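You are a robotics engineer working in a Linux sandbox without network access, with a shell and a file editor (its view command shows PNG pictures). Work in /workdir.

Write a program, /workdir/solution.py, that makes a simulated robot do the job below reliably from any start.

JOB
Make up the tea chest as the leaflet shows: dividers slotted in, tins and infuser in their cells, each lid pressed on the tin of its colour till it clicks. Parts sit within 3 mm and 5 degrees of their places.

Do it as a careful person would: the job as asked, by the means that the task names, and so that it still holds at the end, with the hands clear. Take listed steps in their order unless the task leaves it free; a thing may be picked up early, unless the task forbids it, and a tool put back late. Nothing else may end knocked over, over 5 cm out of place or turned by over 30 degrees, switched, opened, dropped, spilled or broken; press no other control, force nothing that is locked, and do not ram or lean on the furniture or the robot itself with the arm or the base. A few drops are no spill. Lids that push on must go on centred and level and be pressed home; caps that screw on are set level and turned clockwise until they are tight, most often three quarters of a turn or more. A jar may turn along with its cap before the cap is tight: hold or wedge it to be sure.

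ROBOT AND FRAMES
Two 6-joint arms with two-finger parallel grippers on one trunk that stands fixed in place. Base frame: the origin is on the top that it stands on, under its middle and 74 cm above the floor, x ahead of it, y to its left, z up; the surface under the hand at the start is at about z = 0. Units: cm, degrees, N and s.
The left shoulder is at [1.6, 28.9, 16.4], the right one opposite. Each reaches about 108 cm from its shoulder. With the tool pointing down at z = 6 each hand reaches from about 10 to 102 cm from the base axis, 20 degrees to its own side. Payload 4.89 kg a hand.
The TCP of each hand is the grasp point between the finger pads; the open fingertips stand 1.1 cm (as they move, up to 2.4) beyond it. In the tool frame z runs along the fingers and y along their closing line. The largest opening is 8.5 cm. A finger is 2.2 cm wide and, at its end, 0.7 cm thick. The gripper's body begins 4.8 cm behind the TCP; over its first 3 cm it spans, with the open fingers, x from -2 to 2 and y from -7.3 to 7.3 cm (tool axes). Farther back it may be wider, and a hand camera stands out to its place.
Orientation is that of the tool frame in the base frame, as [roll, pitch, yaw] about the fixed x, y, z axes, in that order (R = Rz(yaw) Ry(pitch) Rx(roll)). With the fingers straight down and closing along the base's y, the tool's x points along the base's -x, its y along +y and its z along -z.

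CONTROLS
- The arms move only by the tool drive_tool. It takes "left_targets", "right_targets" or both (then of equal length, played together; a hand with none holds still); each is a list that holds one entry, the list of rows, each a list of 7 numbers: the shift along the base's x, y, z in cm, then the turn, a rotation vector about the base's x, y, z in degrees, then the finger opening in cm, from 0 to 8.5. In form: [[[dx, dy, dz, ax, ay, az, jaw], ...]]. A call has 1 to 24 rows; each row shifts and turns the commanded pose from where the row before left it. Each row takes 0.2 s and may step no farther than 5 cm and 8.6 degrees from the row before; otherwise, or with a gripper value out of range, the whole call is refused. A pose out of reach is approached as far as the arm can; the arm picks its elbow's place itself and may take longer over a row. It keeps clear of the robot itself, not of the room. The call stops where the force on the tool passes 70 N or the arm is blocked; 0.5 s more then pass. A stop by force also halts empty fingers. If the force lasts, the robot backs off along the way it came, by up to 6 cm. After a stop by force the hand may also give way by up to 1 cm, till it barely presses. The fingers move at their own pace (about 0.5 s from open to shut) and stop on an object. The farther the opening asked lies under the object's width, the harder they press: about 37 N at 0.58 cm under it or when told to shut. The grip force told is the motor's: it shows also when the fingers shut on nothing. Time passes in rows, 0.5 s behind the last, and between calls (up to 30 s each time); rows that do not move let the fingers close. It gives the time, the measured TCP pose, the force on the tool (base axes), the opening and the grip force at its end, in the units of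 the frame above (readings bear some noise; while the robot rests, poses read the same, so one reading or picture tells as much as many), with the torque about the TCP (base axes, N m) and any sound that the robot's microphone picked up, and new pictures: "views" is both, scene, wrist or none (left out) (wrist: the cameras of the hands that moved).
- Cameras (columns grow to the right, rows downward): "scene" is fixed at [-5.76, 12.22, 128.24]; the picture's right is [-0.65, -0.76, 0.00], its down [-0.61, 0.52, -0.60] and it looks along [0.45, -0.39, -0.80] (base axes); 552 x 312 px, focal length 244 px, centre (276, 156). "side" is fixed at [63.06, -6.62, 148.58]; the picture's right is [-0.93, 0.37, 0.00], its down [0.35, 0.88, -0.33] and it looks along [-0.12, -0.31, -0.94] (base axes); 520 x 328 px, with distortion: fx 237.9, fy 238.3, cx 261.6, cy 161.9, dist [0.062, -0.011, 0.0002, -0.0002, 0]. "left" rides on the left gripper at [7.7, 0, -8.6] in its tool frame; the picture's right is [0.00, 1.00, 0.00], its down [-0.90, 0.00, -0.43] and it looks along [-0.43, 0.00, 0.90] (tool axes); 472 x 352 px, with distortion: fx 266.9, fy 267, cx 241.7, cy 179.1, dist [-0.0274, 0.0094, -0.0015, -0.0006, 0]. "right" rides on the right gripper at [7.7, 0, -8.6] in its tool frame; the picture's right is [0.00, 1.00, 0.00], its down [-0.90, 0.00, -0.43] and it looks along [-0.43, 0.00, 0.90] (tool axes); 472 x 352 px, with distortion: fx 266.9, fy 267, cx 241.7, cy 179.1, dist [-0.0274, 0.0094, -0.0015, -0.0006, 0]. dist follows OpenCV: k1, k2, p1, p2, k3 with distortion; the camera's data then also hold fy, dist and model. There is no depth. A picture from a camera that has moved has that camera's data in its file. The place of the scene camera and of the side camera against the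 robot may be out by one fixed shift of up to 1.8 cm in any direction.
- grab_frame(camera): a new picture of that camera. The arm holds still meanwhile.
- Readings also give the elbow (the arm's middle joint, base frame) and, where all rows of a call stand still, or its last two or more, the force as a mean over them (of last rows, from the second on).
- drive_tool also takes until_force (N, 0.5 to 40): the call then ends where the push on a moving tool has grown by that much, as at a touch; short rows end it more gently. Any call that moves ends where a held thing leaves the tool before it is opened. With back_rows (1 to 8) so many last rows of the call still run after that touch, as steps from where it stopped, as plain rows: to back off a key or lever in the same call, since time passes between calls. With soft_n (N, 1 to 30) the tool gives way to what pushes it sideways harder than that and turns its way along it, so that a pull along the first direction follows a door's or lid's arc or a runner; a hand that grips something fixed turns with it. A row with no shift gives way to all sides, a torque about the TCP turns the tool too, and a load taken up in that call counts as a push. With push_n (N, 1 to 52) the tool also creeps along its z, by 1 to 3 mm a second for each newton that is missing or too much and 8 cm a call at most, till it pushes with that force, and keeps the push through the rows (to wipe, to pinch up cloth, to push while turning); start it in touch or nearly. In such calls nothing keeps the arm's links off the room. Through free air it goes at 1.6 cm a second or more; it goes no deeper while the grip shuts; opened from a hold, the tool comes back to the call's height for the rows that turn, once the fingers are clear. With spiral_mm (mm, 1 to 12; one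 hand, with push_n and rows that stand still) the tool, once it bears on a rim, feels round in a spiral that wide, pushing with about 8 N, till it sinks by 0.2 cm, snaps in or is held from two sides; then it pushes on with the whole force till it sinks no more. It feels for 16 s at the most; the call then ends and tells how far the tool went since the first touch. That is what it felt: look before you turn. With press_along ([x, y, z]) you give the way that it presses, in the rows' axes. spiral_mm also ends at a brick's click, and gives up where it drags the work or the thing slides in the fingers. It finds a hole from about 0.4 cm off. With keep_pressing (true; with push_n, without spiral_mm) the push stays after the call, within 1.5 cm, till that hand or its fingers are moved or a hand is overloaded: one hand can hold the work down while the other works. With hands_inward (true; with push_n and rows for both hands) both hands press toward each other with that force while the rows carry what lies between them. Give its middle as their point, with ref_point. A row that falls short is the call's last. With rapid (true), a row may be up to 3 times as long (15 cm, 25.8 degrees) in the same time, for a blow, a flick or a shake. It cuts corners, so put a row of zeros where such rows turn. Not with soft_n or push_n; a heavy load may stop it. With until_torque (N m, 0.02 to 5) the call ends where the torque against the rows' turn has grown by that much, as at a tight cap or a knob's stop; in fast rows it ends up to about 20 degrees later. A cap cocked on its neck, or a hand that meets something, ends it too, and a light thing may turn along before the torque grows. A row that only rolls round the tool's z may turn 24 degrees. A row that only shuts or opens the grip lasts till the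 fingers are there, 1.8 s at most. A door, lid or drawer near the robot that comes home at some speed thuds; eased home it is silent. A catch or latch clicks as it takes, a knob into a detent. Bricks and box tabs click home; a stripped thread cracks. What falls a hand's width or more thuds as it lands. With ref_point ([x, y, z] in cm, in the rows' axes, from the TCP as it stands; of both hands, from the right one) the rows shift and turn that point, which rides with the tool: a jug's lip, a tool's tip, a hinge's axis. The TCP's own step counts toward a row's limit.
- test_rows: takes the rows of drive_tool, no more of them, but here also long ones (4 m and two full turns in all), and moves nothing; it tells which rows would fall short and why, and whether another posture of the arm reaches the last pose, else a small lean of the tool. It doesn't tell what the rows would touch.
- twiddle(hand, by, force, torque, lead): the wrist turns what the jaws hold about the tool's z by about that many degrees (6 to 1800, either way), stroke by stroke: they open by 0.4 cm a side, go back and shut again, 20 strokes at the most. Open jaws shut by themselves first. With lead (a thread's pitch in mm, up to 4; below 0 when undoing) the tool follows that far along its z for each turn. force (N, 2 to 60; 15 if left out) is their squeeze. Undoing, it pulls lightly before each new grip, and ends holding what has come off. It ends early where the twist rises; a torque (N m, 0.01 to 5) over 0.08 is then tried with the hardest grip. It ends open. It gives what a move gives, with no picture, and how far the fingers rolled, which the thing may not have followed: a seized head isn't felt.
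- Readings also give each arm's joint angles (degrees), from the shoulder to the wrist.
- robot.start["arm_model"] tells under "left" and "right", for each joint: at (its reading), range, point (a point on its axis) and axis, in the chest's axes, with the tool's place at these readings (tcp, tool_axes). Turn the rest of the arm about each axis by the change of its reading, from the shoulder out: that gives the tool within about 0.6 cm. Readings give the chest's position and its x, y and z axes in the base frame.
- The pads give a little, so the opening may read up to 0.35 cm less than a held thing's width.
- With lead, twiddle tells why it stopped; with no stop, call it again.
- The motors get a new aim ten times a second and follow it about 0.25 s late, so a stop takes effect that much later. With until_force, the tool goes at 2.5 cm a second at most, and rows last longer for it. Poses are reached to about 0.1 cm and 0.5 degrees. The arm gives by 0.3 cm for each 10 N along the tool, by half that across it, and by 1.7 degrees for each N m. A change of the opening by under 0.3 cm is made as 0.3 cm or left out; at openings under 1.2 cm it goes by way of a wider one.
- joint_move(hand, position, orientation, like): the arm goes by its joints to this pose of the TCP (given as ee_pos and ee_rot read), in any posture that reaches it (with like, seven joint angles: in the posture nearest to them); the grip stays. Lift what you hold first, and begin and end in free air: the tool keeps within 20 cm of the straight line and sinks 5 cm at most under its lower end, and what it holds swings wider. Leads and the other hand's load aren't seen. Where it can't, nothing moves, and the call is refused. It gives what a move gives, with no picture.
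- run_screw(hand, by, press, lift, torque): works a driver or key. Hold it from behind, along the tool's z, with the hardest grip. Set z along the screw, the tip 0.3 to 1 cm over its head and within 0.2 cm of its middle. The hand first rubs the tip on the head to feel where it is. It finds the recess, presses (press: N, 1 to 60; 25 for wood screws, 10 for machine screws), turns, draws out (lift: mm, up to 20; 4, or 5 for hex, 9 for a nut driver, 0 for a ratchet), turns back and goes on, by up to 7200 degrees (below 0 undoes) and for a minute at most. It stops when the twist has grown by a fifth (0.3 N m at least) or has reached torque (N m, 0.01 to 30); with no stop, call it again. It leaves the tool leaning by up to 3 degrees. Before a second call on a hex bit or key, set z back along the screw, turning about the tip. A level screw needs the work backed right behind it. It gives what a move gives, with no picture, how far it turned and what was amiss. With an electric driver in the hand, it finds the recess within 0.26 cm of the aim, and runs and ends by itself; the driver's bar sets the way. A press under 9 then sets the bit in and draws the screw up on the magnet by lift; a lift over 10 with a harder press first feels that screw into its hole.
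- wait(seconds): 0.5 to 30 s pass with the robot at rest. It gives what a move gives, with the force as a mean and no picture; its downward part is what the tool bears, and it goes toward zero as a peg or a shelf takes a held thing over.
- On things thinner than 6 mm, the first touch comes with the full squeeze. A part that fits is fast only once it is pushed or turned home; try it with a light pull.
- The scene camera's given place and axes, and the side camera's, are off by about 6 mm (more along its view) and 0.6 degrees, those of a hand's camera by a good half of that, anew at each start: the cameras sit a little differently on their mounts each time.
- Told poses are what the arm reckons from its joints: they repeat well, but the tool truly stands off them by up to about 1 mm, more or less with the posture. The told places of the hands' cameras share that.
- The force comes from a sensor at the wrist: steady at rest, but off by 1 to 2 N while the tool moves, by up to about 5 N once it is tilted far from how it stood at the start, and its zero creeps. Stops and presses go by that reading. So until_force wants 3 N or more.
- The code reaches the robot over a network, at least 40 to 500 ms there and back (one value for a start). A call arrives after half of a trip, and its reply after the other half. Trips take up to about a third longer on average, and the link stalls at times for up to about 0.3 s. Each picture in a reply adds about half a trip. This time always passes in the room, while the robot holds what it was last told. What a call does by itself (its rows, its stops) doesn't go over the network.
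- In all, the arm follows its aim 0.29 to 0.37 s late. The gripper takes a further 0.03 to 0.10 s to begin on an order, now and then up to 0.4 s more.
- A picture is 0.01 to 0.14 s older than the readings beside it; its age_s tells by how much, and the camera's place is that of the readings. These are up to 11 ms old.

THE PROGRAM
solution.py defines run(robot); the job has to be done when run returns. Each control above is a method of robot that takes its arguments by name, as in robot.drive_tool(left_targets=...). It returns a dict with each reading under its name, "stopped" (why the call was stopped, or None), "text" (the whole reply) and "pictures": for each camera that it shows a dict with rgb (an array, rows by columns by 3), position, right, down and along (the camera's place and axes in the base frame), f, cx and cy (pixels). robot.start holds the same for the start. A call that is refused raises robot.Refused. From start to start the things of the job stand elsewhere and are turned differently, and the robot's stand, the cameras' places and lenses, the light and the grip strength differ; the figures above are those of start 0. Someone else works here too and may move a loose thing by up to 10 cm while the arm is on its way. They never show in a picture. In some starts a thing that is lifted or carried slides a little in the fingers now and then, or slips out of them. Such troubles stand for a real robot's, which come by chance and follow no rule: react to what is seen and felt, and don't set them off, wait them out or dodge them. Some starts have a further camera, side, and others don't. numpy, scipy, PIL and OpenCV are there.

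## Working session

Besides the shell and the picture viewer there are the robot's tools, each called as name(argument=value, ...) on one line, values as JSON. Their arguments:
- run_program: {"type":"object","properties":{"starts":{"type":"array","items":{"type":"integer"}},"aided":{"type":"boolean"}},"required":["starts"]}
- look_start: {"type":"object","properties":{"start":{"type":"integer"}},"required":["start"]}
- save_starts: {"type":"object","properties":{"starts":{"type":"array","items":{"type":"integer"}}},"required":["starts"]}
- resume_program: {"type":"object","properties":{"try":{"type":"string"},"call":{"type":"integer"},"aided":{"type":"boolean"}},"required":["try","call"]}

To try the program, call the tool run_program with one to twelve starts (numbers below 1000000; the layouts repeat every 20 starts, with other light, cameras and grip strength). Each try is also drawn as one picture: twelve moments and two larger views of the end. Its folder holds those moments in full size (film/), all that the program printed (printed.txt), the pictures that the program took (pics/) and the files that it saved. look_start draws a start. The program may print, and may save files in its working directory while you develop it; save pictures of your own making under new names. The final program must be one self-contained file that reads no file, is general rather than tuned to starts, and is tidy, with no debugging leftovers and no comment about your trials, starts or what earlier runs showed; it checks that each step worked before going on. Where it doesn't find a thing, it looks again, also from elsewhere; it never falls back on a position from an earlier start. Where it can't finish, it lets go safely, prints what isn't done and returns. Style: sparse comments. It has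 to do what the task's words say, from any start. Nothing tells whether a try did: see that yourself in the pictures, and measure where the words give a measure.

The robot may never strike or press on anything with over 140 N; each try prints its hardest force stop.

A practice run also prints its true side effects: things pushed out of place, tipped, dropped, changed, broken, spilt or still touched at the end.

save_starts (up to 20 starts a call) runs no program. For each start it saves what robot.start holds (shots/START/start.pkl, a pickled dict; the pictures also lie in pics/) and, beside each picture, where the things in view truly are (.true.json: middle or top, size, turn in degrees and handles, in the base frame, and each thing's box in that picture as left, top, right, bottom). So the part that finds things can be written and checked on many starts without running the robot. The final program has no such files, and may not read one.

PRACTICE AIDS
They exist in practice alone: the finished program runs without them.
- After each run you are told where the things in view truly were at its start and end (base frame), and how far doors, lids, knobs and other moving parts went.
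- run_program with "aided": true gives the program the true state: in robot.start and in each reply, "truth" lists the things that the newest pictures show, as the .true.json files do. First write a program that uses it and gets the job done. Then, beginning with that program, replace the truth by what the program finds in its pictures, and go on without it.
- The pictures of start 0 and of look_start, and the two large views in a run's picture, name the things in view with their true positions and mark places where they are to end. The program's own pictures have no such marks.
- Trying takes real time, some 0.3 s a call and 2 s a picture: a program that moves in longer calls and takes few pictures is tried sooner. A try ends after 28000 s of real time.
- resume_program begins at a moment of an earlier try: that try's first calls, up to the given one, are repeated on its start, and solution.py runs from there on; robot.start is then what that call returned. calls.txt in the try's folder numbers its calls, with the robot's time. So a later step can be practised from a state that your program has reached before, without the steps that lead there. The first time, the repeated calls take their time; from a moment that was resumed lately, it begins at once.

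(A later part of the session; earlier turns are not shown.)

```bash
cd /workdir; cat src/f_job.py
```

```text
# The job

CELLS = dict(red=(-1, 0.5), blue=(0, 0.5), green=(1, 0.5), yellow=(-1, -0.5), infuser=(0, -0.5), purple=(1, -0.5))
BENCH = np.array([[10, -58], [56, 48]])
REACHES = ((3, 2, 2), (10, 6, 3, 2, 2))
NUDGES = ((0, 0), (0, 0), (0.09, 0), (-0.09, 0), (0, 0.06), (0, -0.06), (0.18, 0), (-0.18, 0), (0, 0.12), (0, -0.12))
TRIES = 14


class Thing:
    """Its pose is kept relative to its carrier: none, a hand, or the thing that it sits in."""

    def __init__(self, name, shape, colour=None, home=None, spot=None):
        self.name, self.shape, self.colour, self.home, self.spot = name, shape, colour, home, spot
        self.carrier = self.local = self.origin = self.looks = None
        self.width = 2 * shape.half[1]
        self.misses, self.dropped, self.done = 0, False, False

    @property
    def pose(self):
        return self.carrier.pose @ self.local if self.carrier else self.local

    @pose.setter
    def pose(self, T):
        self.local = inv(self.carrier.pose) @ T if self.carrier else T

    @property
    def place(self):
        return self.home.pose @ self.spot

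    @property
    def held(self):
        return isinstance(self.carrier, Arm)

    def pass_to(self, carrier):
        T, self.carrier = self.pose, carrier
        self.pose = T

    def turns(self):
        return [pose(yaw=a) for a in range(0, 360, self.shape.period or 15)]


def leaflet_steps(chest):
    """The parts in the leaflet's order; their spots are given with the chest's plate towards -y."""
    def cell(key):
        return pose(*PITCH * np.array(CELLS[key]), FLOOR)

    parts = [Thing('long divider', Divider(18.4, (-PITCH / 2, PITCH / 2)), None, chest, pose(z=FLOOR))]
    parts += [Thing('short divider', Divider(12.4, ()), None, chest, pose(s * PITCH / 2, 0, FLOOR, 90)) for s in (-1, 1)]
    for row in (('red', 'blue', 'green'), ('yellow', 'purple')):
        tins = [Thing(colour + ' tin', Tin(), colour, chest, cell(colour)) for colour in row]
        parts += tins + [Thing(tin.colour + ' lid', Lid(), tin.colour, tin, pose(z=Tin.seat)) for tin in tins]
    return parts + [Thing('infuser', Infuser(), 'grey', chest, cell('infuser'))]


class Job:
    def __init__(self, robot):
        self.arms = [Arm(robot, 'left'), Arm(robot, 'right')]
        self.chest = Thing('chest', Chest())
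        self.parts = leaflet_steps(self.chest)
        self.things = [self.chest] + self.parts
        self.front = 42.0

    def others(self, *but, near=None):
        out = [(t.shape, t.pose) for t in self.things if t not in but and t.local is not None]
        return [(s, T) for s, T in out if near is None or norm(T[:2, 3] - near[:2, 3]) < 13 + s.half[0]]

    def load(self, arm):
        return next((part for part in self.parts if part.carrier is arm), None)

    # Getting about

    def way(self, arm, T):
        """Up, across and down to T, clear of all that stands near the way or may have been moved there."""
        part = self.load(arm)
        hang = max(2.5, part.local[2, 3] + 0.5 if part else 0)
        span = max(7, part.shape.half[0] + 3 if part else 0)
        line, top = np.linspace(arm.aim[:2, 3], T[:2, 3], 20), 2.0
        for thing in self.things:
            if thing is not part and thing.local is not None:
                if norm(line - thing.pose[:2, 3]).min() < span + thing.shape.half[0] + (0 if thing.carrier else 8):
                    top = max(top, thing.pose[2, 3] + 2 * thing.shape.half[2])
        z = top + hang + 1.2
        return [at_height(arm.aim, max(z, arm.aim[2, 3])), at_height(T, max(z, T[2, 3])), T]

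    def park(self, arm):
        T = pose(36, 50 * arm.side, 26) @ DOWN
        if norm(gap(arm.aim, T)[:3]) > 2:
            arm.move(*self.way(arm, T))

    def make_room(self, arm):
        self.park(self.arms[arm is self.arms[0]])

    def travel(self, arm, T):
        self.make_room(arm)
        up, across, _ = self.way(arm, T)
        arm.move(up, across)
        if across[2, 3] > T[2, 3] + 0.05 and arm.feel(T, 8, 0.5):
            raise Trouble('the hand met something on its way down')

    def strain(self, arm, T, jaw=0, others=()):
        """How ill a tool pose suits: fingers near things, the wrist near its limits, the hand near the leaflet."""
        points = apply(T, hand_points(jaw)) if others else None
        room = min([9] + [(apply(inv(U), points) @ A.T - b).max(1).min() for s, U in others for A, b in s.solids])
        wrist = apply(T, WRIST)
        twisted = abs(arm.coords(T)[3] - arm.heading(wrist))
        ahead = max(x + r - 0.45 * z for (x, _, z), r in ((wrist, 6), (apply(T, (8, 0, -9)), 3))) - self.front - 4
        return (10 * max(0, 0.5 - room) + 100 * max(0, -room) + (twisted / 120) ** 2 + max(0, twisted - 160)
                + 2 * max(0, 22 - norm(wrist[:2] - arm.base)) + 2 * max(0, ahead))

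    def look_from(self, arm, poses):
        """A picture from the first of these tool poses that the arm reaches."""
        self.make_room(arm)
        for T in poses:
            if arm.reaches(*self.way(arm, T)):
                self.travel(arm, T)
                return [arm.snap()]
        return []

    def free_arm(self, point):
        arm = min((a for a in self.arms if not self.load(a)), key=lambda a: norm(point[:2] - a.base))
        arm.jaw = 8.5
        return arm

    # Finding things

    def recognise(self, thing, views, low, high):
        shape, others = thing.shape, [] if thing is self.chest else self.others(thing)
        found, best = None, 0.42
        for rank, level in enumerate(shape.levels):
            guesses = candidates(views, shape, thing.colour, level, low, high, others)
            if thing.dropped and shape.slanted_holds:
                plans = candidates(views, Lying(shape), thing.colour, level, low, high, others)
                guesses += [T @ stance for T in plans for stance in Lying(shape).stances]
            for T in guesses:
                reaches = (4, 2, 2) if upright(T) else (6, 4, 3, 2, 2)
                T, share, seen = fit(views, shape, T, RESTING, self.others(thing, near=T), reaches)
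                tint = tinted(views, shape, T, thing.colour) if thing.colour else 1
                merit = share * tint * seen / (seen + 15) - 0.04 * rank
                if merit > best and tint > 0.65:
                    found, best = T, merit
        if found is not None:
            if thing is self.chest and thing.local is not None:
                found = min((found @ turn for turn in thing.turns()), key=lambda T: norm(gap(thing.pose, T)[3:]))
            thing.pose = found
        return found is not None

    def overview(self, shift=0.0):
        views = []
        for arm in self.arms:
            if not self.load(arm):
                arm.jaw = 8.5
                for x, y in ((30, 34), (35, 16), (30, -2)):
                    point = (x + shift, y * arm.side - 4, 0)
                    views += self.look_from(arm, [viewpoint(point, 44, 0, lean) for lean in (25, 10)])
        return views

    def find(self, thing):
        """Look for a thing where it last was, then all over the bench."""
        if thing.local is not None:
            thing.pass_to(None)
            point = thing.pose[:3, 3] * [1, 1, 0]
            arm, views = self.free_arm(point), []
            for shift in ((0, 7, 0), (5, -7, 0)):
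                poses = [viewpoint(point + shift + (dx, 0, 0), 38, 0, 25) for dx in (0, 6, 12)]
                views += self.look_from(arm, poses)
            if views and self.recognise(thing, views, point[:2] - 14, point[:2] + 14):
                return
        if not any(self.recognise(thing, self.overview(shift), *BENCH) for shift in (5, -4)):
            raise Trouble(f'the {thing.name} is not to be seen')

    def find_loose_parts(self, views):
        for part in sorted(self.parts, key=lambda part: -part.shape.half.prod()):
            if not part.carrier and not self.recognise(part, views, *BENCH):
                self.find(part)

    def calibrate(self, arm, views):
        """Find how the arm's camera sits on the hand, from pictures of the chest taken all round."""
        chest, close = self.chest, []
        centre = apply(chest.pose, (0, 0, 4))
        for yaw, lean in ((-125, 0), (-65, 25), (0, -10), (65, 25), (125, 0)):
            close += self.look_from(arm, [viewpoint(centre, d, arm.heading(centre) + yaw, lean) for d in (26, 31)])
        views = [view for view in views if view.arm is arm] + close
        for reaches in ((12, 8, 5, 3, 2, 2), (2, 2)):
            chest.pose = fit(views, chest.shape, chest.pose, reaches=reaches, calibrate=True)[0]
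            for view in views:
                view.mask_fingers()
        agree = [fit([view], chest.shape, chest.pose, (0.02, 0.02, 0, 0, 0, 0), reaches=(2,))[1] for view in close]
        if len(close) < 3 or min(agree) < 0.5:
            arm.mount = MOUNT.copy()
            raise Trouble('the pictures of the chest do not agree')
        return views

    def face_plate(self, views):
        """Turn the chest's frame so that its plate lies towards -y."""
        chest = self.chest
        for side in (-1, 1, None):
            minus, plus = (r or 1 for r in plate_sides(views, chest.shape, chest.pose, self.others(chest)))
            if max(minus, plus) > 1.25 * min(minus, plus) and max(minus, plus) > 1.25:
                chest.pose = chest.pose @ pose(yaw=0 if minus > plus else 180)
                return
            if side:
                wall = apply(chest.pose, (0, side * chest.shape.half[1], 2.4))
                yaw = unpose(chest.pose)[3] - 90 * side
                for arm in self.arms:
                    poses = [viewpoint(wall, 32, yaw + turn, 0) for turn in (0, 30, -30)]
                    views = views + self.look_from(arm, [T for T in poses if self.strain(arm, T) < 4])
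        raise Trouble("the chest's plate is not to be seen")

    def survey(self):
        views = self.overview()
        if not any(self.recognise(self.chest, [v for v in views if v.arm is arm], *BENCH) for arm in self.arms):
            self.find(self.chest)
        all_round = sum((self.calibrate(arm, views) for arm in self.arms), [])
        self.find_loose_parts(views)
        self.front = max(apply(T, [(*s.half[:2] * q, 0) for q in QUADRANTS])[:, 0].max() for s, T in self.others())
        self.face_plate(all_round)

    def measure(self, thing, view):
        """Correct a thing's pose from a close picture; tells whether it was there."""
        others = self.others(thing, near=thing.pose)
        tries = (fit([view], thing.shape, thing.pose, RESTING, others, reaches) for reaches in REACHES)
        T, share, seen = max(tries, key=lambda result: result[1])
        if share < 0.5 or seen < 15 or thing.colour and tinted([view], thing.shape, T, thing.colour) < 0.5:
            return False
        thing.pose = T
        return True

    def seeming_shift(self, part, view, T):
        """How far a part shows off the pose T, across and along the line of sight, and how well it fits there."""
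        x, _, z = (apply(T, (0, 0, part.shape.face)) - view.camera[:3, 3]) @ view.tool[:3, :3]
        axes, play = view.tool @ pose(pitch=math.degrees(math.atan2(x, z))), (0.5, 0.03 if part.held else 0.5, 0.5)
        if isinstance(part.shape, Divider):
            axes, play = T, (0.5, 0.03, 0) if part.held else (0, 0.5, 0)
        others = self.others(part, near=T)
        tries = (fit([view], part.shape, T, play + (0, 0, 0), others, reaches, axes) for reaches in REACHES)
        found, share, _ = max(tries, key=lambda result: result[1] - 0.1 * norm(gap(T, result[0])[:3]))
        return np.r_[gap(T, found)[:3] @ axes[:3, :3], share]

    def slid(self, part, view):
        across, _, along, share = self.seeming_shift(part, view, part.pose) - part.looks
        return abs(across) > 0.06 or abs(along) > 0.28 or share < -0.25

    # Handling

    def grasp(self, part):
        """An arm and a tool pose, relative to the part, that suit both where it is and where it goes."""
        holds, turns, goal = part.shape.holds, part.turns(), part.place
        if not upright(part.pose):
            holds, turns, goal = part.shape.slanted_holds, [pose(yaw=180)], part.origin
        here, there, plans = self.others(part, near=part.pose), self.others(part, near=goal), []
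        for arm in self.arms:
            far = 0.3 * max(0, norm(part.pose[:2, 3] - arm.base) - 40)
            for x, z, lean in holds:
                hold = pose(x, 0, z, 0, lean) @ DOWN @ pose(z=-tip_reach(part.width))
                put = min(self.strain(arm, goal @ turn @ hold, part.width + 0.4, there) for turn in part.turns())
                for turn in turns:
                    take = self.strain(arm, part.pose @ turn @ hold, part.width + 1.4, here)
                    plans.append((take + put + far + lean / 10, arm, turn @ hold))
        for _, arm, hold in sorted(plans, key=lambda plan: plan[0])[:60]:
            T = part.pose @ hold
            self.make_room(arm)
            inward = moved(T, np.r_[0.6 * unit(arm.base - T[:2, 3]), 0])
            if arm.reaches(*self.way(arm, raised(T, 5.5)), T, inward):
                return arm, hold
        raise Trouble('it is out of reach')

    def pick(self, part):
        for _ in range(4):
            arm, hold = self.grasp(part)
            arm.jaw = part.width + 2.5
            self.travel(arm, raised(part.pose @ hold, 5.5))
            before = part.pose
            if not self.measure(part, arm.snap()):
                self.find(part)
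            elif norm(gap(before, part.pose)[:3]) < 0.6:
                break
        else:
            raise Trouble('it is not where it seems to be')
        arm.jaw = part.width + 1.4
        arm.move(raised(part.pose @ hold, 5))
        if arm.feel(part.pose @ hold, 6, 0.5):
            raise Trouble('the fingers met something')
        arm.grip(part.width - part.shape.squeeze)
        if not arm.holds(part.width):
            raise Trouble('the grip is amiss')
        if upright(part.pose):
            part.origin = part.pose
        part.pass_to(arm)
        # The pads centre the part and lay it flat against themselves.
        turn = pose(yaw=unpose(hold @ DOWN)[3])
        x, _, z, _, pitch, _ = unpose(DOWN @ part.local @ turn)
        part.local = DOWN @ pose(x, 0, z, 0, pitch) @ inv(turn)
        view = arm.snap()
        part.pose = fit([view], part.shape, part.pose, (0, 0.08, 0, 0, 0, 0), (), REACHES[0], view.tool)[0]
        part.looks = self.seeming_shift(part, view, part.pose)
        if arm.feel(raised(arm.aim, 1.6), 14, 0.4) or not arm.holds(part.width):
            raise Trouble('it did not come up with the hand')

    def release(self, part, onto):
        arm = part.carrier
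        part.pass_to(onto)
        if isinstance(part.shape, Lid):
            # Jaws that open on a seated lid can jolt it into latching before it is pressed home.
            arm.move(raised(arm.aim, 0.15))
        arm.grip(part.width + 0.4)
        arm.move(raised(arm.aim, 6))

    def set_down(self, part):
        """Put a held part back where it last stood."""
        arm, spot = part.carrier, part.origin @ self.way_in(part, part.origin)[0]
        T = spot @ inv(part.local)
        self.travel(arm, raised(T, 4.5))
        arm.feel(raised(T, -0.6), 5)
        self.release(part, None)
        part.pose = spot

    def way_in(self, part, place):
        """The turn in which the held part is to go to this place, and the tool's pose for a look before that."""
        arm, shape = part.carrier, part.shape
        self.make_room(arm)
        there = self.others(part, near=place)
        plans = [(place @ turn @ inv(part.local), turn) for turn in part.turns()]
        for T, turn in sorted(plans, key=lambda plan: self.strain(arm, plan[0], part.width + 0.4, there)):
            aside = moved(T, np.r_[-shape.aside * unit(T[:2, 0]), shape.hover])
            if arm.reaches(*self.way(arm, aside), raised(T, shape.hover), T):
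                return turn, aside
        raise Trouble('its place is out of reach')

    def level(self, divider):
        """A held divider's tilt doesn't show from above: press it flat on the chest's wall, then find its end."""
        arm, turn = divider.carrier, self.hover(divider, 3)[0]
        walls = [divider.place @ turn @ pose(0, side * WALL, RIM - FLOOR) for side in (-1, 1)]
        wall = max(walls, key=lambda T: norm((T - self.chest.pose)[:2, 3]) + 0.05 * norm(T[:2, 3] - arm.base))
        T = wall @ inv(divider.local)
        self.travel(arm, raised(T, 2.5))
        if not arm.feel(raised(T, -2), 20) or not arm.holds(divider.width):
            raise Trouble("it does not bear on the chest's wall")
        x, y, _, yaw, _, _ = unpose(divider.pose)
        divider.pose = pose(x, y, wall[2, 3], yaw)
        arm.move(raised(arm.aim, 1))
        view = arm.snap()
        starts = (divider.pose @ pose(dx) for dx in np.arange(-0.6, 0.7, 0.2))
        tries = [fit([view], divider.shape, T, (0.7, 0.05, 0, 0, 0, 0), (), (5, 3, 2), T) for T in starts]
        divider.pose = max(tries, key=lambda result: result[1] - 0.1 * norm(gap(divider.pose, result[0])[:3]))[0]
        divider.looks = self.seeming_shift(divider, view, divider.pose)

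    def hover(self, part, higher=0):
        """Carry the part over its place and measure that; returns the turn in which it is to go in, and the picture."""
        for _ in range(3):
            turn, aside = self.way_in(part, part.place)
            self.travel(part.carrier, raised(aside, higher))
            view = part.carrier.snap()
            if self.measure(part.home, view):
                return turn, view
            self.find(self.chest)
        raise Trouble(f'the {part.home.name} is not where it seems to be')

    def insert(self, part, T):
        """Lower the held part till the tool is at T; tells whether it got there."""
        arm, shape = part.carrier, part.shape

        def to_go():
            return arm.pose[2, 3] - T[2, 3]

        arm.move(raised(T, shape.hover))
        if arm.feel(raised(T, shape.depth + 1.2), 5, 0.5):
            return False
        ends = apply(part.local, [(s * shape.half[0], 0, 0) for s in (-1, 1)])
        arm.settle(raised(T, shape.depth + 0.35), ends, shape.tolerance)
        if arm.feel(raised(arm.aim, -0.9), 4, 0.12) and to_go() > shape.depth - 0.4:
            return False
        arm.feel(raised(arm.aim, -to_go() - 0.5), shape.push, shape.pace)
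        return to_go() < 0.3 and arm.holds(part.width)

    def press(self, arm, lid):
        """Press a seated lid in its middle with the fingertips; tells whether it clicked."""
        arm.grip(1.2)
        lowest = apply(arm.aim, (np.clip(-8 * arm.aim[2, 0], -1, 1), 0, tip_reach(arm.jaw)))
        T = moved(arm.aim, apply(lid.pose, (0, 0, 2 * lid.shape.half[2])) - lowest)
        arm.move(raised(T, 1))
        for force in (26, 38):
            arm.feel(raised(arm.aim, T[2, 3] - arm.aim[2, 3] - 1.7), force, 0.12)
            if arm.clicked:
                break
        arm.move(raised(arm.aim, 6))
        return arm.clicked

    def put(self, part):
        arm = part.carrier
        turn, view = self.hover(part)
        if self.slid(part, view):
            raise Trouble('it slid in the fingers')
        arm.clicked = False
        if not self.insert(part, part.place @ turn @ pose(*NUDGES[part.misses % len(NUDGES)]) @ inv(part.local)):
            part.misses += 1
            raise Trouble('it did not go in')
        self.release(part, part.home)
        part.pose = part.place @ turn
        arm.jaw = min(8.5, part.width + 3)
        x, y, _, share = self.seeming_shift(part, arm.snap(), part.pose)
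        if math.hypot(x, y) > 0.3 or share < 0.5:
            raise Trouble('it does not show in its place')
        if isinstance(part.shape, Lid) and not self.press(arm, part):
            raise Trouble('it did not click')
        part.done = True

    def clear_hands(self, part):
        """Raise the hands; an empty one opens first."""
        for arm in self.arms:
            if part.carrier is arm:
                arm.grip(arm.jaw)
                if not arm.holds(part.width):
                    part.pass_to(None)
                    part.pose, part.dropped = moved(part.origin, (part.pose - part.origin)[:3, 3] * [1, 1, 0]), True
            if arm.aim[2, 3] < 16:
                if part.carrier is not arm:
                    arm.grip(max(arm.jaw, arm.width + 0.6))
                arm.move(raised(arm.aim, 6))

    def recover(self, part):
        self.clear_hands(part)
        if part.held and isinstance(part.shape, Divider):
            self.level(part)
        elif part.held:
            self.set_down(part)
        else:
            self.find_loose_parts(self.overview())

    def install(self, part, again):
        if again:
            self.recover(part)
        if not part.held:
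            self.pick(part)
        if not upright(part.pose):
            raise Trouble('it has fallen over and must be stood up first')
        self.put(part)

    def assemble(self):
        for arm in self.arms:
            arm.move(at_height(arm.aim, max(35, arm.aim[2, 3])), pose(36, 50 * arm.side, 33) @ DOWN)
        persist('survey', lambda again: self.survey(), 4)
        for part in self.parts:
            persist(part.name, lambda again: self.install(part, again), TRIES)

    def leave(self):
        """Put down what is still held and take the hands away."""
        for part in self.parts:
            if not part.done:
                self.clear_hands(part)
            if part.held:
                self.set_down(part)
        for arm in self.arms:
            self.park(arm)


def persist(name, step, tries):
    for attempt in range(tries):
        try:
            return step(attempt > 0)
        except Trouble as why:
            print(f'{name}: {why}')
    raise Trouble(f'{name}: given up')


def run(robot):
    job = Job(robot)
    for stage in (job.assemble, job.leave):
        try:
            stage()
        except (Trouble, robot.Refused) as why:
            print(why)
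    undone = [part.name for part in job.parts if not part.done]
    print('Not in place: ' + ', '.join(undone) if undone else 'The tea chest is made up.')
```

```bash
cd /workdir; cat src/c_vision.py src/d_detect.py
```

```text
# Vision

MOUNT = pose(7.69, 0, -8.62, 90, 0, -25.5)


def tip_reach(jaw):
    """How far the fingertips stand beyond the TCP at this opening."""
    return float(np.interp(jaw, [0, 2, 4.1, 5.3, 7, 8.5], [2.4, 2.42, 2.23, 2.02, 1.63, 1.08]))


def finger_hulls(jaw):
    """Corner points, in the tool frame, of the convex pieces of both fingers."""
    w, tip = jaw / 2, tip_reach(jaw)
    pieces = [(1.12, [(w, tip), (w + 0.75, tip), (w + 0.75, tip - 3.9), (w, tip - 3.9)]),
              (0.8, [(w + 0.7, tip - 0.6), (w + 1.4, tip - 0.9), (w + 1.6, tip - 3.9), (w + 0.7, tip - 3.9)]),
              (1.4, [(w + 0.1, tip - 3.9), (w + 3.0, tip - 3.9), (6.0, -5.5), (w - 0.1, -5.5)])]
    return [np.array([(sx * half, sy * y, z) for y, z in outline for sx in (-1, 1)])
            for half, outline in pieces for sy in (-1, 1)]


def lookup(image, uv):
    flat = uv.reshape(len(uv), -1, 2).astype(np.float32)
    out = cv2.remap(image, flat[..., 0], flat[..., 1], cv2.INTER_LINEAR, borderMode=cv2.BORDER_CONSTANT)
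    return out.reshape(uv.shape[:-1] + image.shape[2:])


class View:
    """A hand camera's picture, with the pose and opening of the hand that took it."""

    def __init__(self, arm, picture, tool, jaw):
        self.arm, self.tool = arm, tool
        self.focal = np.array([picture['f'], picture.get('fy', picture['f'])])
        self.centre = np.array([picture['cx'], picture['cy']])
        self.dist = np.array(picture.get('dist', np.zeros(5)), float)
        self.rgb = cv2.GaussianBlur(picture['rgb'].astype(np.float32), (0, 0), 0.7)
        self.jaw = jaw
        self.mask_fingers()

    def mask_fingers(self):
        free = np.zeros(self.rgb.shape[:2], np.uint8)
        free[1:-1, 1:-1] = 1
        for hull in finger_hulls(self.jaw):
            uv = self.pixels(apply(inv(self.arm.mount), hull))
            cv2.fillConvexPoly(free, cv2.convexHull(np.round(uv).astype(np.int32)), 0)
        self.room = cv2.distanceTransform(free, cv2.DIST_L2, 3)

    @property
    def camera(self):
        return self.tool @ self.arm.mount

    def pixels(self, points):
        xy = np.clip(points[..., :2] / np.maximum(points[..., 2:], 0.5), -2, 2)
        x, y, r = xy[..., 0], xy[..., 1], (xy ** 2).sum(-1)
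        k1, k2, p1, p2, k3 = self.dist
        g = 1 + r * (k1 + r * (k2 + r * k3))
        bent = np.stack([x * g + 2 * p1 * x * y + p2 * (r + 2 * x * x), y * g + p1 * (r + 2 * y * y) + 2 * p2 * x * y], -1)
        return bent * self.focal + self.centre

    def project(self, points):
        return self.pixels(apply(inv(self.camera), points))

    def hidden(self, points, others, grow=0.15):
        out = np.zeros(len(points), bool)
        for shape, T in others:
            local, eye = apply(inv(T), points), apply(inv(T), self.camera[:3, 3])
            for solid in shape.solids:
                out |= crosses(solid, local, eye, grow)
        return out

    def edges(self, shape, T, others):
        """The shape's edge samples that this picture should show: points, pixels, normals, weights."""
        rows = shape.edges(apply(inv(T), self.camera[:3, 3]))
        P = apply(T, rows[:, :3])
        uv = self.project(P)
        along = self.project(apply(T, rows[:, :3] + 0.01 * rows[:, 3:6])) - uv
        length = norm(along) * norm(P - self.camera[:3, 3]) / (0.01 * self.focal[0])
        keep = (lookup(self.room, uv) > 5) & (length > 0.25) & (P[:, 2] > shape.sunk)
        keep &= ~self.hidden(P, [(shape, T)], -0.012) & ~self.hidden(P, others)
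        normal = unit(along)[:, ::-1] * [1, -1]
        return rows[keep, :3], uv[keep], normal[keep], (rows[:, 6] * np.minimum(length, 1))[keep]

    def steps(self, uv, normal, reach):
        """Offset and strength of the likeliest brightness or colour step across each sample."""
        s = np.arange(-reach - 1.5, reach + 1.6, 0.5)
        side = np.array([-1.5, 0, 1.5])[:, None] * (normal[:, None, ::-1] * [1, -1])
        grid = uv[:, None, None] + s[:, None, None] * normal[:, None, None] + side[:, None]
        profile = lookup(self.rgb, grid).mean(2)
        slope = norm(profile[:, 2:] - profile[:, :-2]) * (lookup(self.room, grid[:, 1:-1, 1]) > 2)
        a, b, c = slope[:, :-2], slope[:, 1:-1], slope[:, 2:]
        merit = np.where((b >= a) & (b > c), np.sqrt(b), 0) * np.exp(-0.7 * (s[2:-2] / reach) ** 2)
        i, k = np.arange(len(uv)), merit.argmax(1)
        a, b, c = a[i, k], b[i, k], c[i, k]
        offset = s[2:-2][k] + 0.25 * (c - a) / np.maximum(2 * b - a - c, 1e-6)
        strength = np.where(merit[i, k] > 0, b * b / (b * b + 25), 0)
        return np.clip(offset, -reach, reach), strength


RESTING = (3, 3, 0.02, 0, 0, 20)
MOUNT_PLAY = np.array([0.35, 0.35, 0.35, 0.4, 0.4, 0.4])


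def fit(views, shape, T, play=RESTING, others=(), reaches=(5, 3, 2, 2), axes=None, calibrate=False):
    """Draw the shape's edges onto those in the pictures.

    play: how far the pose may be off, along and about the axes (the base's if none are given).
    Returns the pose, the share of its visible edges that were found, and how many are visible.
    """
    frame = np.eye(4) if axes is None else axes.copy()
    frame[:3, 3] = apply(T, (0, 0, shape.half[2]))
    local, arm = inv(frame) @ T, views[0].arm
    sigma = np.r_[play, MOUNT_PLAY * calibrate].astype(float)
    if shape.period is None and axes is None and upright(T):
        sigma[5] = 0
    free = np.flatnonzero(sigma)
    x = np.r_[np.zeros(6), gap(np.eye(4), inv(MOUNT) @ arm.mount)]

    def offsets(x, found):
        placed, out = frame @ twist(x[:6]) @ local, []
        for view, P, target, normal in found:
            camera = view.tool @ MOUNT @ twist(x[6:]) if calibrate else view.camera
            out.append(((view.pixels(apply(inv(camera) @ placed, P)) - target) * normal).sum(1))
        return np.concatenate(out)

    share = seen = 0.0
    for reach in reaches:
        found, weights, strengths = [], [], []
        for view in views:
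            P, uv, normal, weight = view.edges(shape, T, others)
            if len(P):
                offset, strength = view.steps(uv, normal, reach)
                found.append((view, P, uv + offset[:, None] * normal, normal))
                weights.append(weight)
                strengths.append(strength)
        if not found:
            return T, 0.0, 0.0
        weight, strength = np.concatenate(weights), np.concatenate(strengths)
        r = offsets(x, found)
        J = np.stack([(offsets(x + 1e-3 * np.eye(12)[i], found) - r) / 1e-3 for i in free], 1)
        prior, step = sigma[free] ** -2.0, np.zeros(len(free))
        for scale in np.geomspace(reach, reach / 4, 8):
            w = weight * strength / (1 + ((r + J @ step) / scale) ** 2) ** 2
            step = np.linalg.solve(J.T @ (J * w[:, None]) + np.diag(prior), -J.T @ (w * r) - prior * x[free])
        x[free] += step
        T = frame @ twist(x[:6]) @ local
        if calibrate:
            arm.mount = MOUNT @ twist(x[6:])
        seen = weight.sum()
        share = (weight * strength * np.exp(-0.5 * (r + J @ step) ** 2)).sum() / seen
    return T, share, seen


GRID = 0.125
HUES = dict(red=2, yellow=46, green=125, blue=218, purple=292)


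def likeness(rgb, colour):
    """How well pixels suit a colour, from 0 to 1."""
    hue, saturation, _ = np.moveaxis(cv2.cvtColor(np.maximum(rgb, 1).astype(np.float32), cv2.COLOR_RGB2HSV), -1, 0)
    if colour == 'grey':
        return np.clip((0.55 - saturation) / 0.2, 0, 1)
    width, least = {'yellow': (11, 0.45), 'red': (14, 0.2)}.get(colour, (50, 0.1))
    return np.exp(-(wrap(hue - HUES[colour]) / width) ** 4) * np.clip((saturation - least) / 0.15, 0, 1)


def plan_view(views, z, low, high, colour):
    """Lay the pictures onto the level z: edge directions (as doubled angles) and likeness to the colour."""
    x, y = np.meshgrid(*(np.arange(a, b, GRID) for a, b in zip(low, high)))
    points = np.stack([x, y, np.full(x.shape, z)], -1)
    edges, tint, count = np.zeros(x.shape, np.complex64), *np.zeros((2, *x.shape), np.float32)
    for view in views:
        uv = view.project(points)
        image, valid = lookup(view.rgb, uv), lookup(view.room, uv) > 3
        light = cv2.GaussianBlur(image.mean(-1), (0, 0), 3) + 40
        slope = cv2.Sobel(image, -1, 1, 0) + 1j * cv2.Sobel(image, -1, 0, 1)
        g = (slope ** 2).sum(-1) / light ** 2
        edges += valid * g / (np.abs(g) + 0.15)
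        tint += valid * (likeness(image, colour) if colour else 1)
        count += valid
    return edges / np.maximum(count, 1), tint / np.maximum(count, 1)


def stamp(points, values, size):
    image = np.zeros(size, np.complex64)
    np.add.at(image, tuple(np.round(-points[:, 1::-1] / GRID).astype(int).T), values)
    return fft.fft2(image)


def candidates(views, shape, colour, level, low, high, others, count=3):
    """Likely poses of a shape that stands on this level, within a rectangle and clear of the other things."""
    margin = norm(shape.half[:2]) + 1
    low, high = np.array(low) - margin, np.array(high) + margin
    edges, tint = plan_view(views, level + shape.face, low, high, colour)
    size = tuple(fft.next_fast_len(n) for n in edges.shape)
    edges_ft, tint_ft = fft.fft2(edges, size), fft.fft2(tint, size)
    rows = shape.edges(np.array([0, 0, 1e3]))
    rows = rows[np.abs(rows[:, 2] - shape.face) < 0.15]
    best, angle = np.zeros(size), np.zeros(size)
    for yaw in np.arange(0, shape.period, 16 / margin) if shape.period else [0.0]:
        turn = pose(yaw=yaw)
        t = apply(turn, rows[:, 3:6])
        match = -(t[:, 0] - 1j * t[:, 1]) ** 2 * rows[:, 6] / rows[:, 6].sum()
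        score = fft.ifft2(edges_ft * stamp(apply(turn, rows[:, :3]), match, size)).real
        if colour:
            paint = apply(turn, shape.paint)
            score *= fft.ifft2(tint_ft * stamp(paint, 1 / len(paint), size)).real
        best, angle = np.maximum(best, score), np.where(score > best, yaw, angle)
    for other, T in others:
        corners = apply(T, [(*(other.half[:2] + 0.5) * q, 0) for q in QUADRANTS])[:, :2]
        cv2.fillConvexPoly(best, np.round((corners - low) / GRID).astype(np.int32), 0)
    m, out = int(margin / GRID), []
    best, angle = (a[m:edges.shape[0] - m, m:edges.shape[1] - m] for a in (best, angle))
    while len(out) < count and best.max() > 0.1:
        i, j = np.unravel_index(best.argmax(), best.shape)
        out.append(pose(*low + (np.array([j, i]) + m) * GRID, level, angle[i, j]))
        cv2.circle(best, (int(j), int(i)), int(2 / GRID), 0, -1)
    return out


def tinted(views, shape, T, colour):
    """The share of a thing's top that shows the colour."""
    values = []
    for view in views:
        uv = view.project(apply(T, shape.paint))
        values += [likeness(lookup(view.rgb, uv)[None], colour)[0][lookup(view.room, uv) > 2]]
    values = np.concatenate(values)
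    return values.mean() if len(values) else 0.0


def plate_sides(views, shape, T, others):
    """How much brighter the middle of the chest's wall is than its ends, on the -y and on the +y side."""
    x, z = (a.ravel() for a in np.meshgrid(np.arange(-7.5, 7.6, 0.5), (1.9, 2.4, 2.9)))
    out = []
    for side in (-1, 1):
        P, ratios = apply(T, np.c_[x, np.full(len(x), side * (shape.half[1] + 0.05)), z]), []
        for view in views:
            uv = view.project(P)
            clear = (lookup(view.room, uv) > 2) & ~view.hidden(P, others)
            light = lookup(view.rgb, uv)[:, :2].sum(1)
            middle, ends = light[clear & (np.abs(x) < 2.6)], light[clear & (np.abs(x) > 4.6)]
            facing = side * T[:3, 1] @ unit(view.camera[:3, 3] - P.mean(0))
            if facing > 0.17 and min(len(middle), len(ends)) > 8:
                ratios.append(np.median(middle) / np.median(ends))
        out.append(float(np.median(ratios)) if ratios else None)
    return out
```

```bash
cd /workdir; cat src/e_arm.py src/z_debug.py; cat rb.py lg.sh show.py dev.py; ls runs
```

```text
# Arms

class Trouble(Exception):
    pass


def hand_points(jaw):
    """Points all over the fingers, the gripper's body and its camera, in the tool frame."""
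    boxes = [((-4, 4), (-4.5, 4.5), (-17, -7)), ((-2, 2), (-4, 4), (-7, -4.8)), ((5.5, 10), (-2.5, 2.5), (-11, -7.5))]
    hulls = finger_hulls(jaw) + [np.array(list(itertools.product(*box)), float) for box in boxes]
    s = np.linspace(0, 1, 6)[:, None]
    return np.vstack([a + s * (b - a) for hull in hulls for a, b in itertools.combinations(hull, 2)])


def viewpoint(point, distance, yaw=0.0, lean=25.0):
    """The tool pose whose camera looks at the point; leaning by 25 degrees, it looks straight down."""
    T = pose(0, 0, 0, yaw, lean) @ DOWN
    return moved(T, np.array(point) - apply(T @ MOUNT, (0, 0, distance)))


class Arm:
    def __init__(self, robot, name):
        self.robot, self.name = robot, name
        self.side = 1 if name == 'left' else -1
        self.base = np.array(robot.start['arm_model'][name]['point'][0][:2])
        self.mount = MOUNT.copy()
        self.read(robot.start)
        self.aim, self.jaw, self.clicked = self.pose.copy(), 8.5, False

    def read(self, reply):
        roll, pitch, yaw = reply[self.name + '_ee_rot']
        self.pose = pose(*reply[self.name + '_ee_pos'], yaw, pitch, roll)
        self.width = reply[self.name + '_gripper_width']
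        self.reply = reply

    def heading(self, point):
        """The tool's yaw at which the wrist stands in the middle of its range."""
        d = point[:2] - self.base
        return math.degrees(math.atan2(d[1], d[0]) + self.side * math.asin(min(1, 13.4 / norm(d))))

    def coords(self, T):
        c = unpose(T @ DOWN)
        middle = self.heading(apply(T, WRIST))
        c[3] = middle + wrap(c[3] - middle)
        return c

    def rows(self, *way, step=3.0, turn=6.5, eased=False):
        out = []
        for a, b in itertools.pairwise(map(self.coords, way)):
            n = math.ceil(max(norm((b - a)[:3]) / step, np.abs((b - a)[3:]).sum() / turn) - 1e-6)
            if n > 0:
                shares = np.cumsum([0, 0.3, 0.7] + [1] * (n - 1) + [0.7, 0.3] if eased else [0] + [1] * n)
                poses = [pose(*(a + (b - a) * s)) for s in shares / shares[-1]]
                out += [[*gap(p, q).tolist(), self.jaw] for p, q in itertools.pairwise(poses)]
        return out

    def rest(self, n):
        return [[0.0] * 6 + [self.jaw]] * n

    def drive(self, rows, **options):
        """Returns why the rows were cut short, or None."""
        for i in range(0, len(rows), 24):
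            self.read(self.robot.drive_tool(**{self.name + '_targets': [rows[i:i + 24]]}, **options))
            self.clicked |= any(word in str(self.reply.get('heard')) for word in ('snap', 'click'))
            for row in rows[i:i + 24]:
                self.aim = moved(self.aim, row[:6])
            error = gap(self.aim, self.pose)
            short = norm(error[:3]) > (2 if 'until_force' in options else 0.8) or norm(error[3:]) > 3
            if self.reply['stopped'] or short:
                self.aim = self.pose.copy()
                return self.reply['stopped'] or 'the arm fell short'
        return None

    def move(self, *way):
        why = self.drive(self.rows(self.aim, *way, eased=True) + self.rest(1))
        if why:
            raise Trouble(why)
        self.aim = moved(self.aim, gap(self.aim, self.pose) * [0.7, 0.7, 0.7, 0.3, 0.3, 0.3])

    def feel(self, T, force, step=0.25):
        """Go slowly towards T; tells whether something stopped the hand."""
        return bool(self.drive(self.rows(self.aim, T, step=step), until_force=force))

    def reaches(self, *way):
        rows = self.rows(self.aim, *way, step=100, turn=60)
        try:
            return not rows or 'fall short' not in self.robot.test_rows(**{self.name + '_targets': [rows]})['text']
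        except self.robot.Refused:
            return False

    def grip(self, opening):
        self.jaw = float(np.clip(opening, 0, 8.5))
        self.drive(self.rest(3))

    def holds(self, width):
        return self.jaw < width and abs(self.width - width + 0.05) < 0.3

    def snap(self):
        self.drive(self.rest(2), views='wrist')
        pictures = self.reply['pictures']
        if self.name not in pictures:
            pictures = self.robot.grab_frame(camera=self.name)['pictures']
        return View(self, pictures[self.name], self.pose, self.width)

    def settle(self, T, points, tolerance):
        """Come down to T until these points, given in the tool frame, stand over their places.

        The joints stick on small steps, so each try backs off and comes in anew from the same side.
        """
        goal, aim = apply(T, points), T
        for i in range(9):
            above = raised(aim, 0.6)
            back = moved(above, (0, 0.28 * self.side, 0.3, 0, 0, 1.2))
            why = self.drive(self.rows(self.aim, back, above, step=1.5) + self.rows(above, aim, step=0.2) + self.rest(1))
            if why:
                raise Trouble(why)
            miss = goal - apply(self.pose, points)
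            if norm(miss[:, :2]).max() < tolerance * (1 + 0.15 * i):
                break
            aim = moved(aim, 0.75 * np.r_[miss.mean(0), 0, 0, gap(self.pose, T)[5]])


# ---- development only ----
import pickle, traceback, builtins, time
np.set_printoptions(suppress=True, precision=3, linewidth=200)
LOG = open('log.txt', 'w')
VIEWS, TRUTH = [], {}
def log(*a):
    LOG.write(' '.join(map(str, a)) + '\n'); LOG.flush()
def print(*a):
    log('PRINT', *a); builtins.print(*a)
def tpose(t): return pose(t['centre'][0], t['centre'][1], t['foot_top_z'][0], t['yaw'])
CALLS = [0]
class Proxy:
    def __init__(s, r): s.r = r; s.start = r.start; s.Refused = r.Refused
    def __getattr__(s, k):
        f = getattr(s.r, k)
        def g(**kw):
            CALLS[0] += 1
            d = f(**kw)
            n = 'left' if 'left_targets' in kw else 'right'
            if k == 'test_rows': log('  #%d test' % CALLS[0], n, d['text'][:100].replace('\n', ' '))
            elif k == 'drive_tool':
                rows = np.array(kw[n + '_targets'][0]); r, p, y = d[n + '_ee_rot']
                extra = [l for l in d['text'].split('\n') if any(w in l.lower() for w in ('sound', 'click', 'heard', 'thud', 'spiral', 'push', 'press'))]
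                log('  #%d t%.0f' % (CALLS[0], d['clock']), n[0], len(rows), rows[:, :3].sum(0).round(2), {a: b for a, b in kw.items() if 'targets' not in a} or '', '->',
                    unpose(pose(*d[n + '_ee_pos'], y, p, r) @ DOWN).round(2), 'w', d[n + '_gripper_width'], 'g', d[n + '_grasp_force'], 'F', d[n + '_wrist_force'], 'M', d[n + '_moment'], (d['stopped'] or '').replace('the force on the tool changed by as much as was asked; the commanded pose now lies where the tool got', 'FELT')[:200], 'HEARD %s' % d['heard'] if 'heard' in d else '')
            for t in d.get('truth') or []:
                key = t['name']
                if key == 'short divider':
                    key = next((q for q in TRUTH if q.startswith(key) and norm(np.array(TRUTH[q]['centre']) - t['centre']) < 2), key + str(len(TRUTH)))
                if t['tilt'] > 3 and TRUTH.get(key) != t: log('    TILTED', t)
                TRUTH[key] = t
            return d
        return g
_snap = Arm.snap
def snap(s):
    v = _snap(s); v.n = len(VIEWS)
    pic = dict(s.reply['pictures'][s.name]); v.pic = pic
    VIEWS.append(dict(arm=s.name, tool=v.tool, jaw=v.jaw, pic=pic, truth=s.reply.get('truth'), mount=s.mount.copy(), fits=[], call=CALLS[0],
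                      world=[(t.name, None if t.local is None else t.pose.copy(), getattr(t.carrier, 'name', None)) for t in JOB[0].things]))
    held = JOB[0].load(s)
    tr = [t for t in (s.reply.get('truth') or []) if held and norm(np.array(t['centre']) - apply(held.pose, (0, 0, held.shape.half[2]))) < 1.5]
    log('  view', v.n, *[('truth-belief', (np.array(t['centre']) - apply(held.pose, (0, 0, held.shape.half[2]))).round(2), 'tilt', t['tilt'], t['foot_top_z']) for t in tr])
    return v
Arm.snap = snap
_fit = fit
def fit(views, shape, T, *a, **k):
    out = _fit(views, shape, T, *a, **k)
    g = gap(T, out[0])
    if k.get('axes') is not None: g = np.r_[k['axes'][:3, :3].T @ g[:3], k['axes'][:3, :3].T @ g[3:]]
    log('    fit', type(shape).__name__, [v.n for v in views], 'held' if k.get('axes') is not None else '', unpose(out[0]).round(2), 'd', g.round(2), 'share %.2f seen %.0f' % out[1:])
    for v in views: VIEWS[v.n]['fits'].append((type(shape).__name__, float(shape.half[0]), T, out[0], out[1], out[2]))
    return out
def _wrap(cls, name):
    f = getattr(cls, name)
    def g(s, *a, **k):
        log(name.upper(), *[getattr(x, 'name', '') for x in a])
        return f(s, *a, **k)
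    setattr(cls, name, g)
for _n in ('pick', 'put', 'calibrate', 'find', 'press', 'check', 'recognise', 'face_plate', 'level', 'recover', 'set_down', 'leave'):
    if hasattr(Job, _n): _wrap(Job, _n)
_settle = Arm.settle
def settle(s, T, points, *a, **k):
    c = CALLS[0]; r = _settle(s, T, points, *a, **k)
    log('    settled in', CALLS[0] - c, 'miss', (apply(T, points) - apply(s.pose, points)).round(3).tolist(), gap(s.pose, T)[3:].round(2))
    return r
Arm.settle = settle
_shift = Job.seeming_shift
def shift(s, p, v, T):
    r = _shift(s, p, v, T); log('    APPARENT', p.name, 'held' if p.held else 'CHECK', np.round(r, 2)); return r
Job.seeming_shift = shift
JOB = []
_init = Job.__init__
def init(s, r): JOB.append(s); _init(s, r)
Job.__init__ = init
_run = run
def run(robot):
    try:
        _run(Proxy(robot))
    except Exception:
        log(traceback.format_exc()); builtins.print(traceback.format_exc()[-120:])
    for v in VIEWS:
        v['pic']['rgb'] = np.array(v['pic']['rgb'])
    log('CPU', time.process_time())
    pickle.dump(VIEWS, open('views.pkl', 'wb'))
def lay(job, part, x, y, level, yaw):
    holds = part.shape.holds; part.shape.holds = part.shape.slanted_holds
    spot, part.spot = part.spot, inv(part.home.pose) @ part.pose
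    job.pick(part); part.shape.holds = holds; part.spot = spot
    arm = part.carrier
    L = pose(x, y, level, yaw) @ Lying(part.shape).stances[0]
    T = min((L @ t @ inv(part.local) for t in part.turns()), key=lambda T: T[2, 2] + abs(T[2, 1]))
    job.travel(arm, raised(T, 5)); arm.feel(raised(T, -1), 4); arm.grip(7.5); arm.move(raised(arm.aim, 9))
    part.pass_to(None); part.pose = part.origin; part.dropped = True
"""rb.py RUN VIEW 'python statements' : solution.py that restores the beliefs at that view and then runs the statements."""
import sys,pickle,glob,numpy as np
run,idx,body=sys.argv[1],int(sys.argv[2]),sys.argv[3]
o=pickle.load(open(f'runs/{run}/views.pkl','rb'))
mounts={x['arm']:x['mount'].tolist() for x in o[:idx+1]}
world=[(n,T.tolist(),c) for n,T,c in o[idx]['world']]
first=next(x['world'] for x in o if all(w[1] is not None for w in x['world']))
stands=[T.tolist() for n,T,c in first]
st=int(run.split('start')[1])%20
am=pickle.load(open(f'shots/{st}/start.pkl','rb'))['arm_model']
am={k:{'point':[list(map(float,am[k]['point'][0]))]} for k in ('left','right')}
src=''.join(open(f).read() for f in sorted(glob.glob('src/[a-z]_*.py')))
src+=f'''
def _run(robot):
    robot.start = dict(robot.start, arm_model={am})
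    job = Job(robot)
    left, right = job.arms
    for a in job.arms:
        a.mount = np.array({mounts}[a.name]); a.jaw = a.width
    named = {{t.name: t for t in job.things + job.arms}}
    for t, (n, T, c), S in zip(job.things, {world}, {stands}):
        t.carrier = named.get(c); t.pose = np.array(T); t.done = c is not None and not t.held; t.origin = t.stand = np.array(S)
    job.front = 48
'''+''.join('    '+l+'\n' for l in body.split('\n'))
open('solution.py','w').write(src)
#!/bin/bash
# lg.sh RUN FROM_PATTERN NTH COUNT [grep -v pattern]
awk -v p="$2" -v n="$3" '$0~p{c++} c>=n' runs/$1/log.txt | grep -vE "${5:-test .* every row}" | head -${4:-40} | sed -e 's/the force on the tool changed.*got//' -e "s/{'until_force': \([0-9]*\)}/uf\1/" -e "s/{'views': 'wrist'}/pic/" -e 's/  */ /g' -e "s/('truth-belief', array//" -e 's/stopped in row/STOP/' -e 's/ M \[[^]]*\]//' | cut -c1-190
from dev import *
a=sys.argv; V=loadrun(a[1]); idx=[int(x) for x in a[2].split(',')]
show(V,idx,z=float(a[3]) if len(a)>3 else 2,cols=int(a[4]) if len(a)>4 else 2,fits=len(a)<6)
import pickle, glob, sys
for f in sorted(glob.glob('/workdir/src/[a-y]_*.py')): exec(open(f).read())
np.set_printoptions(suppress=True,precision=3,linewidth=170)
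class FakeArm:
    def __init__(s,n): s.name=n; s.mount=MOUNT.copy(); s.gain=np.ones(3)
def load(path):
    o=pickle.load(open(path,'rb')); arms={n:FakeArm(n) for n in ('left','right')}
    V=[]
    for d in o:
        v=View(arms[d['arm']],d['pic'],d['tool'],d['jaw']); v.tag=d.get('tag'); v.truth=d.get('truth'); v.raw=d['pic']['rgb']; v.jaw=d['jaw']; V.append(v)
    return arms,V
def tpose(t): return pose(t['centre'][0],t['centre'][1],t['foot_top_z'][0],t['yaw'])
def truth(V,name):
    for v in V:
        for t in v.truth:
            if t['name']==name: return tpose(t)
def draw(v,items,others=(),z=3,crop=None,mask=False,gamma=1):
    im=cv2.resize(v.raw[:,:,::-1],None,fx=z,fy=z,interpolation=cv2.INTER_CUBIC)
    if gamma!=1: im=(255*(im/255.)**gamma).astype(np.uint8)
    if mask:
        m=cv2.resize((v.room>0).astype(np.uint8),None,fx=z,fy=z,interpolation=cv2.INTER_NEAREST)
        cs,_=cv2.findContours(m,cv2.RETR_LIST,cv2.CHAIN_APPROX_NONE); cv2.drawContours(im,cs,-1,(255,0,255),1)
    allu=[]
    for sh,T in items:
        P,uv,n,w=v.edges(sh,T,others); allu.append(uv)
        for p in (uv+.5)*z-.5: cv2.circle(im,(int(p[0]*16),int(p[1]*16)),16,(255,255,0),-1,cv2.LINE_AA,4)
    if crop:
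        c=(v.project(apply(items[0][1],(0,0,items[0][0].half[2]*1.3)))*z).astype(int); h=crop*z
        im=cv2.copyMakeBorder(im,2000,2000,2000,2000,0)[2000+c[1]-h:2000+c[1]+h,2000+c[0]-h:2000+c[0]+h]
    return im
def sheet(ims,cols,name='a'):
    ims=list(ims)
    while len(ims)%cols: ims.append(ims[0]*0)
    cv2.imwrite(f'/workdir/v/{name}.png',np.vstack([np.hstack(ims[i:i+cols]) for i in range(0,len(ims),cols)]))
def calib(arms,V,verbose=False):
    C=truth(V,'wooden tea chest'); out={}
    for n,a in arms.items():
        vs=[v for v in V if v.arm is a and v.tag in ('chest','survey')]
        T,sh,seen=fit(vs,Chest(),C,reaches=(12,8,5,3,2,2),calibrate=True)
        for v in V: v.mask_fingers()
        T,sh,seen=fit(vs,Chest(),T,reaches=(2,2),calibrate=True)
        out[n]=T
        if verbose:
            print(n,unpose(T),'share %.2f'%sh,gap(np.eye(4),inv(MOUNT)@a.mount))
            print('   ',np.array([gap(T,fit([v],Chest(),T,reaches=(2,2))[0])[[0,1,5]] for v in vs]).T.round(3).tolist())
    return out
def mk(name,half):
    return {'Chest':Chest,'Tin':Tin,'Lid':Lid,'Infuser':Infuser}[name]() if name!='Divider' else Divider(2*half,(-3.05,3.05) if half>8 else ())
def loadrun(d):
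    o=pickle.load(open(f'/workdir/runs/{d}/views.pkl','rb')); V=[]
    for x in o:
        a=FakeArm(x['arm']); a.mount=x['mount']; v=View(a,x['pic'],x['tool'],x['jaw']); v.raw=x['pic']['rgb']; v.truth=x['truth']; v.fits=x['fits']; v.world=x['world']; v.n=len(V); V.append(v)
    return V
def show(V,idx,z=2,cols=2,fits=True,name='a',gamma=.85):
    ims=[]
    for i in idx:
        v=V[i]; im=draw(v,[(mk(f[0],f[1]),f[3]) for f in v.fits] if fits else [],z=z,gamma=gamma)
        cv2.putText(im,str(i),(5,25),0,.8,(255,255,255),2); ims.append(im)
    sheet(ims,cols,name)
002_start0
003_start0
004_start0
005_start0
005_start1
005_start15
005_start4
005_start5
005_start9
006_start0
006_start13
006_start5
006_start9
007_start0
008_start0
009_start0
010_start0
011_start0
012_start0
013_start0
014_start0
014_start1
014_start15
014_start4
014_start5
014_start9
015_start9
016_start9
017_start10
017_start11
017_start12
017_start2
017_start3
017_start6
017_start7
017_start8
018_start3
019_start3
020_start3
021_start3
022_start3
023_start11
023_start12
023_start13
023_start14
023_start16
023_start2
024_start13
025_start13
026_start13
027_start13
```

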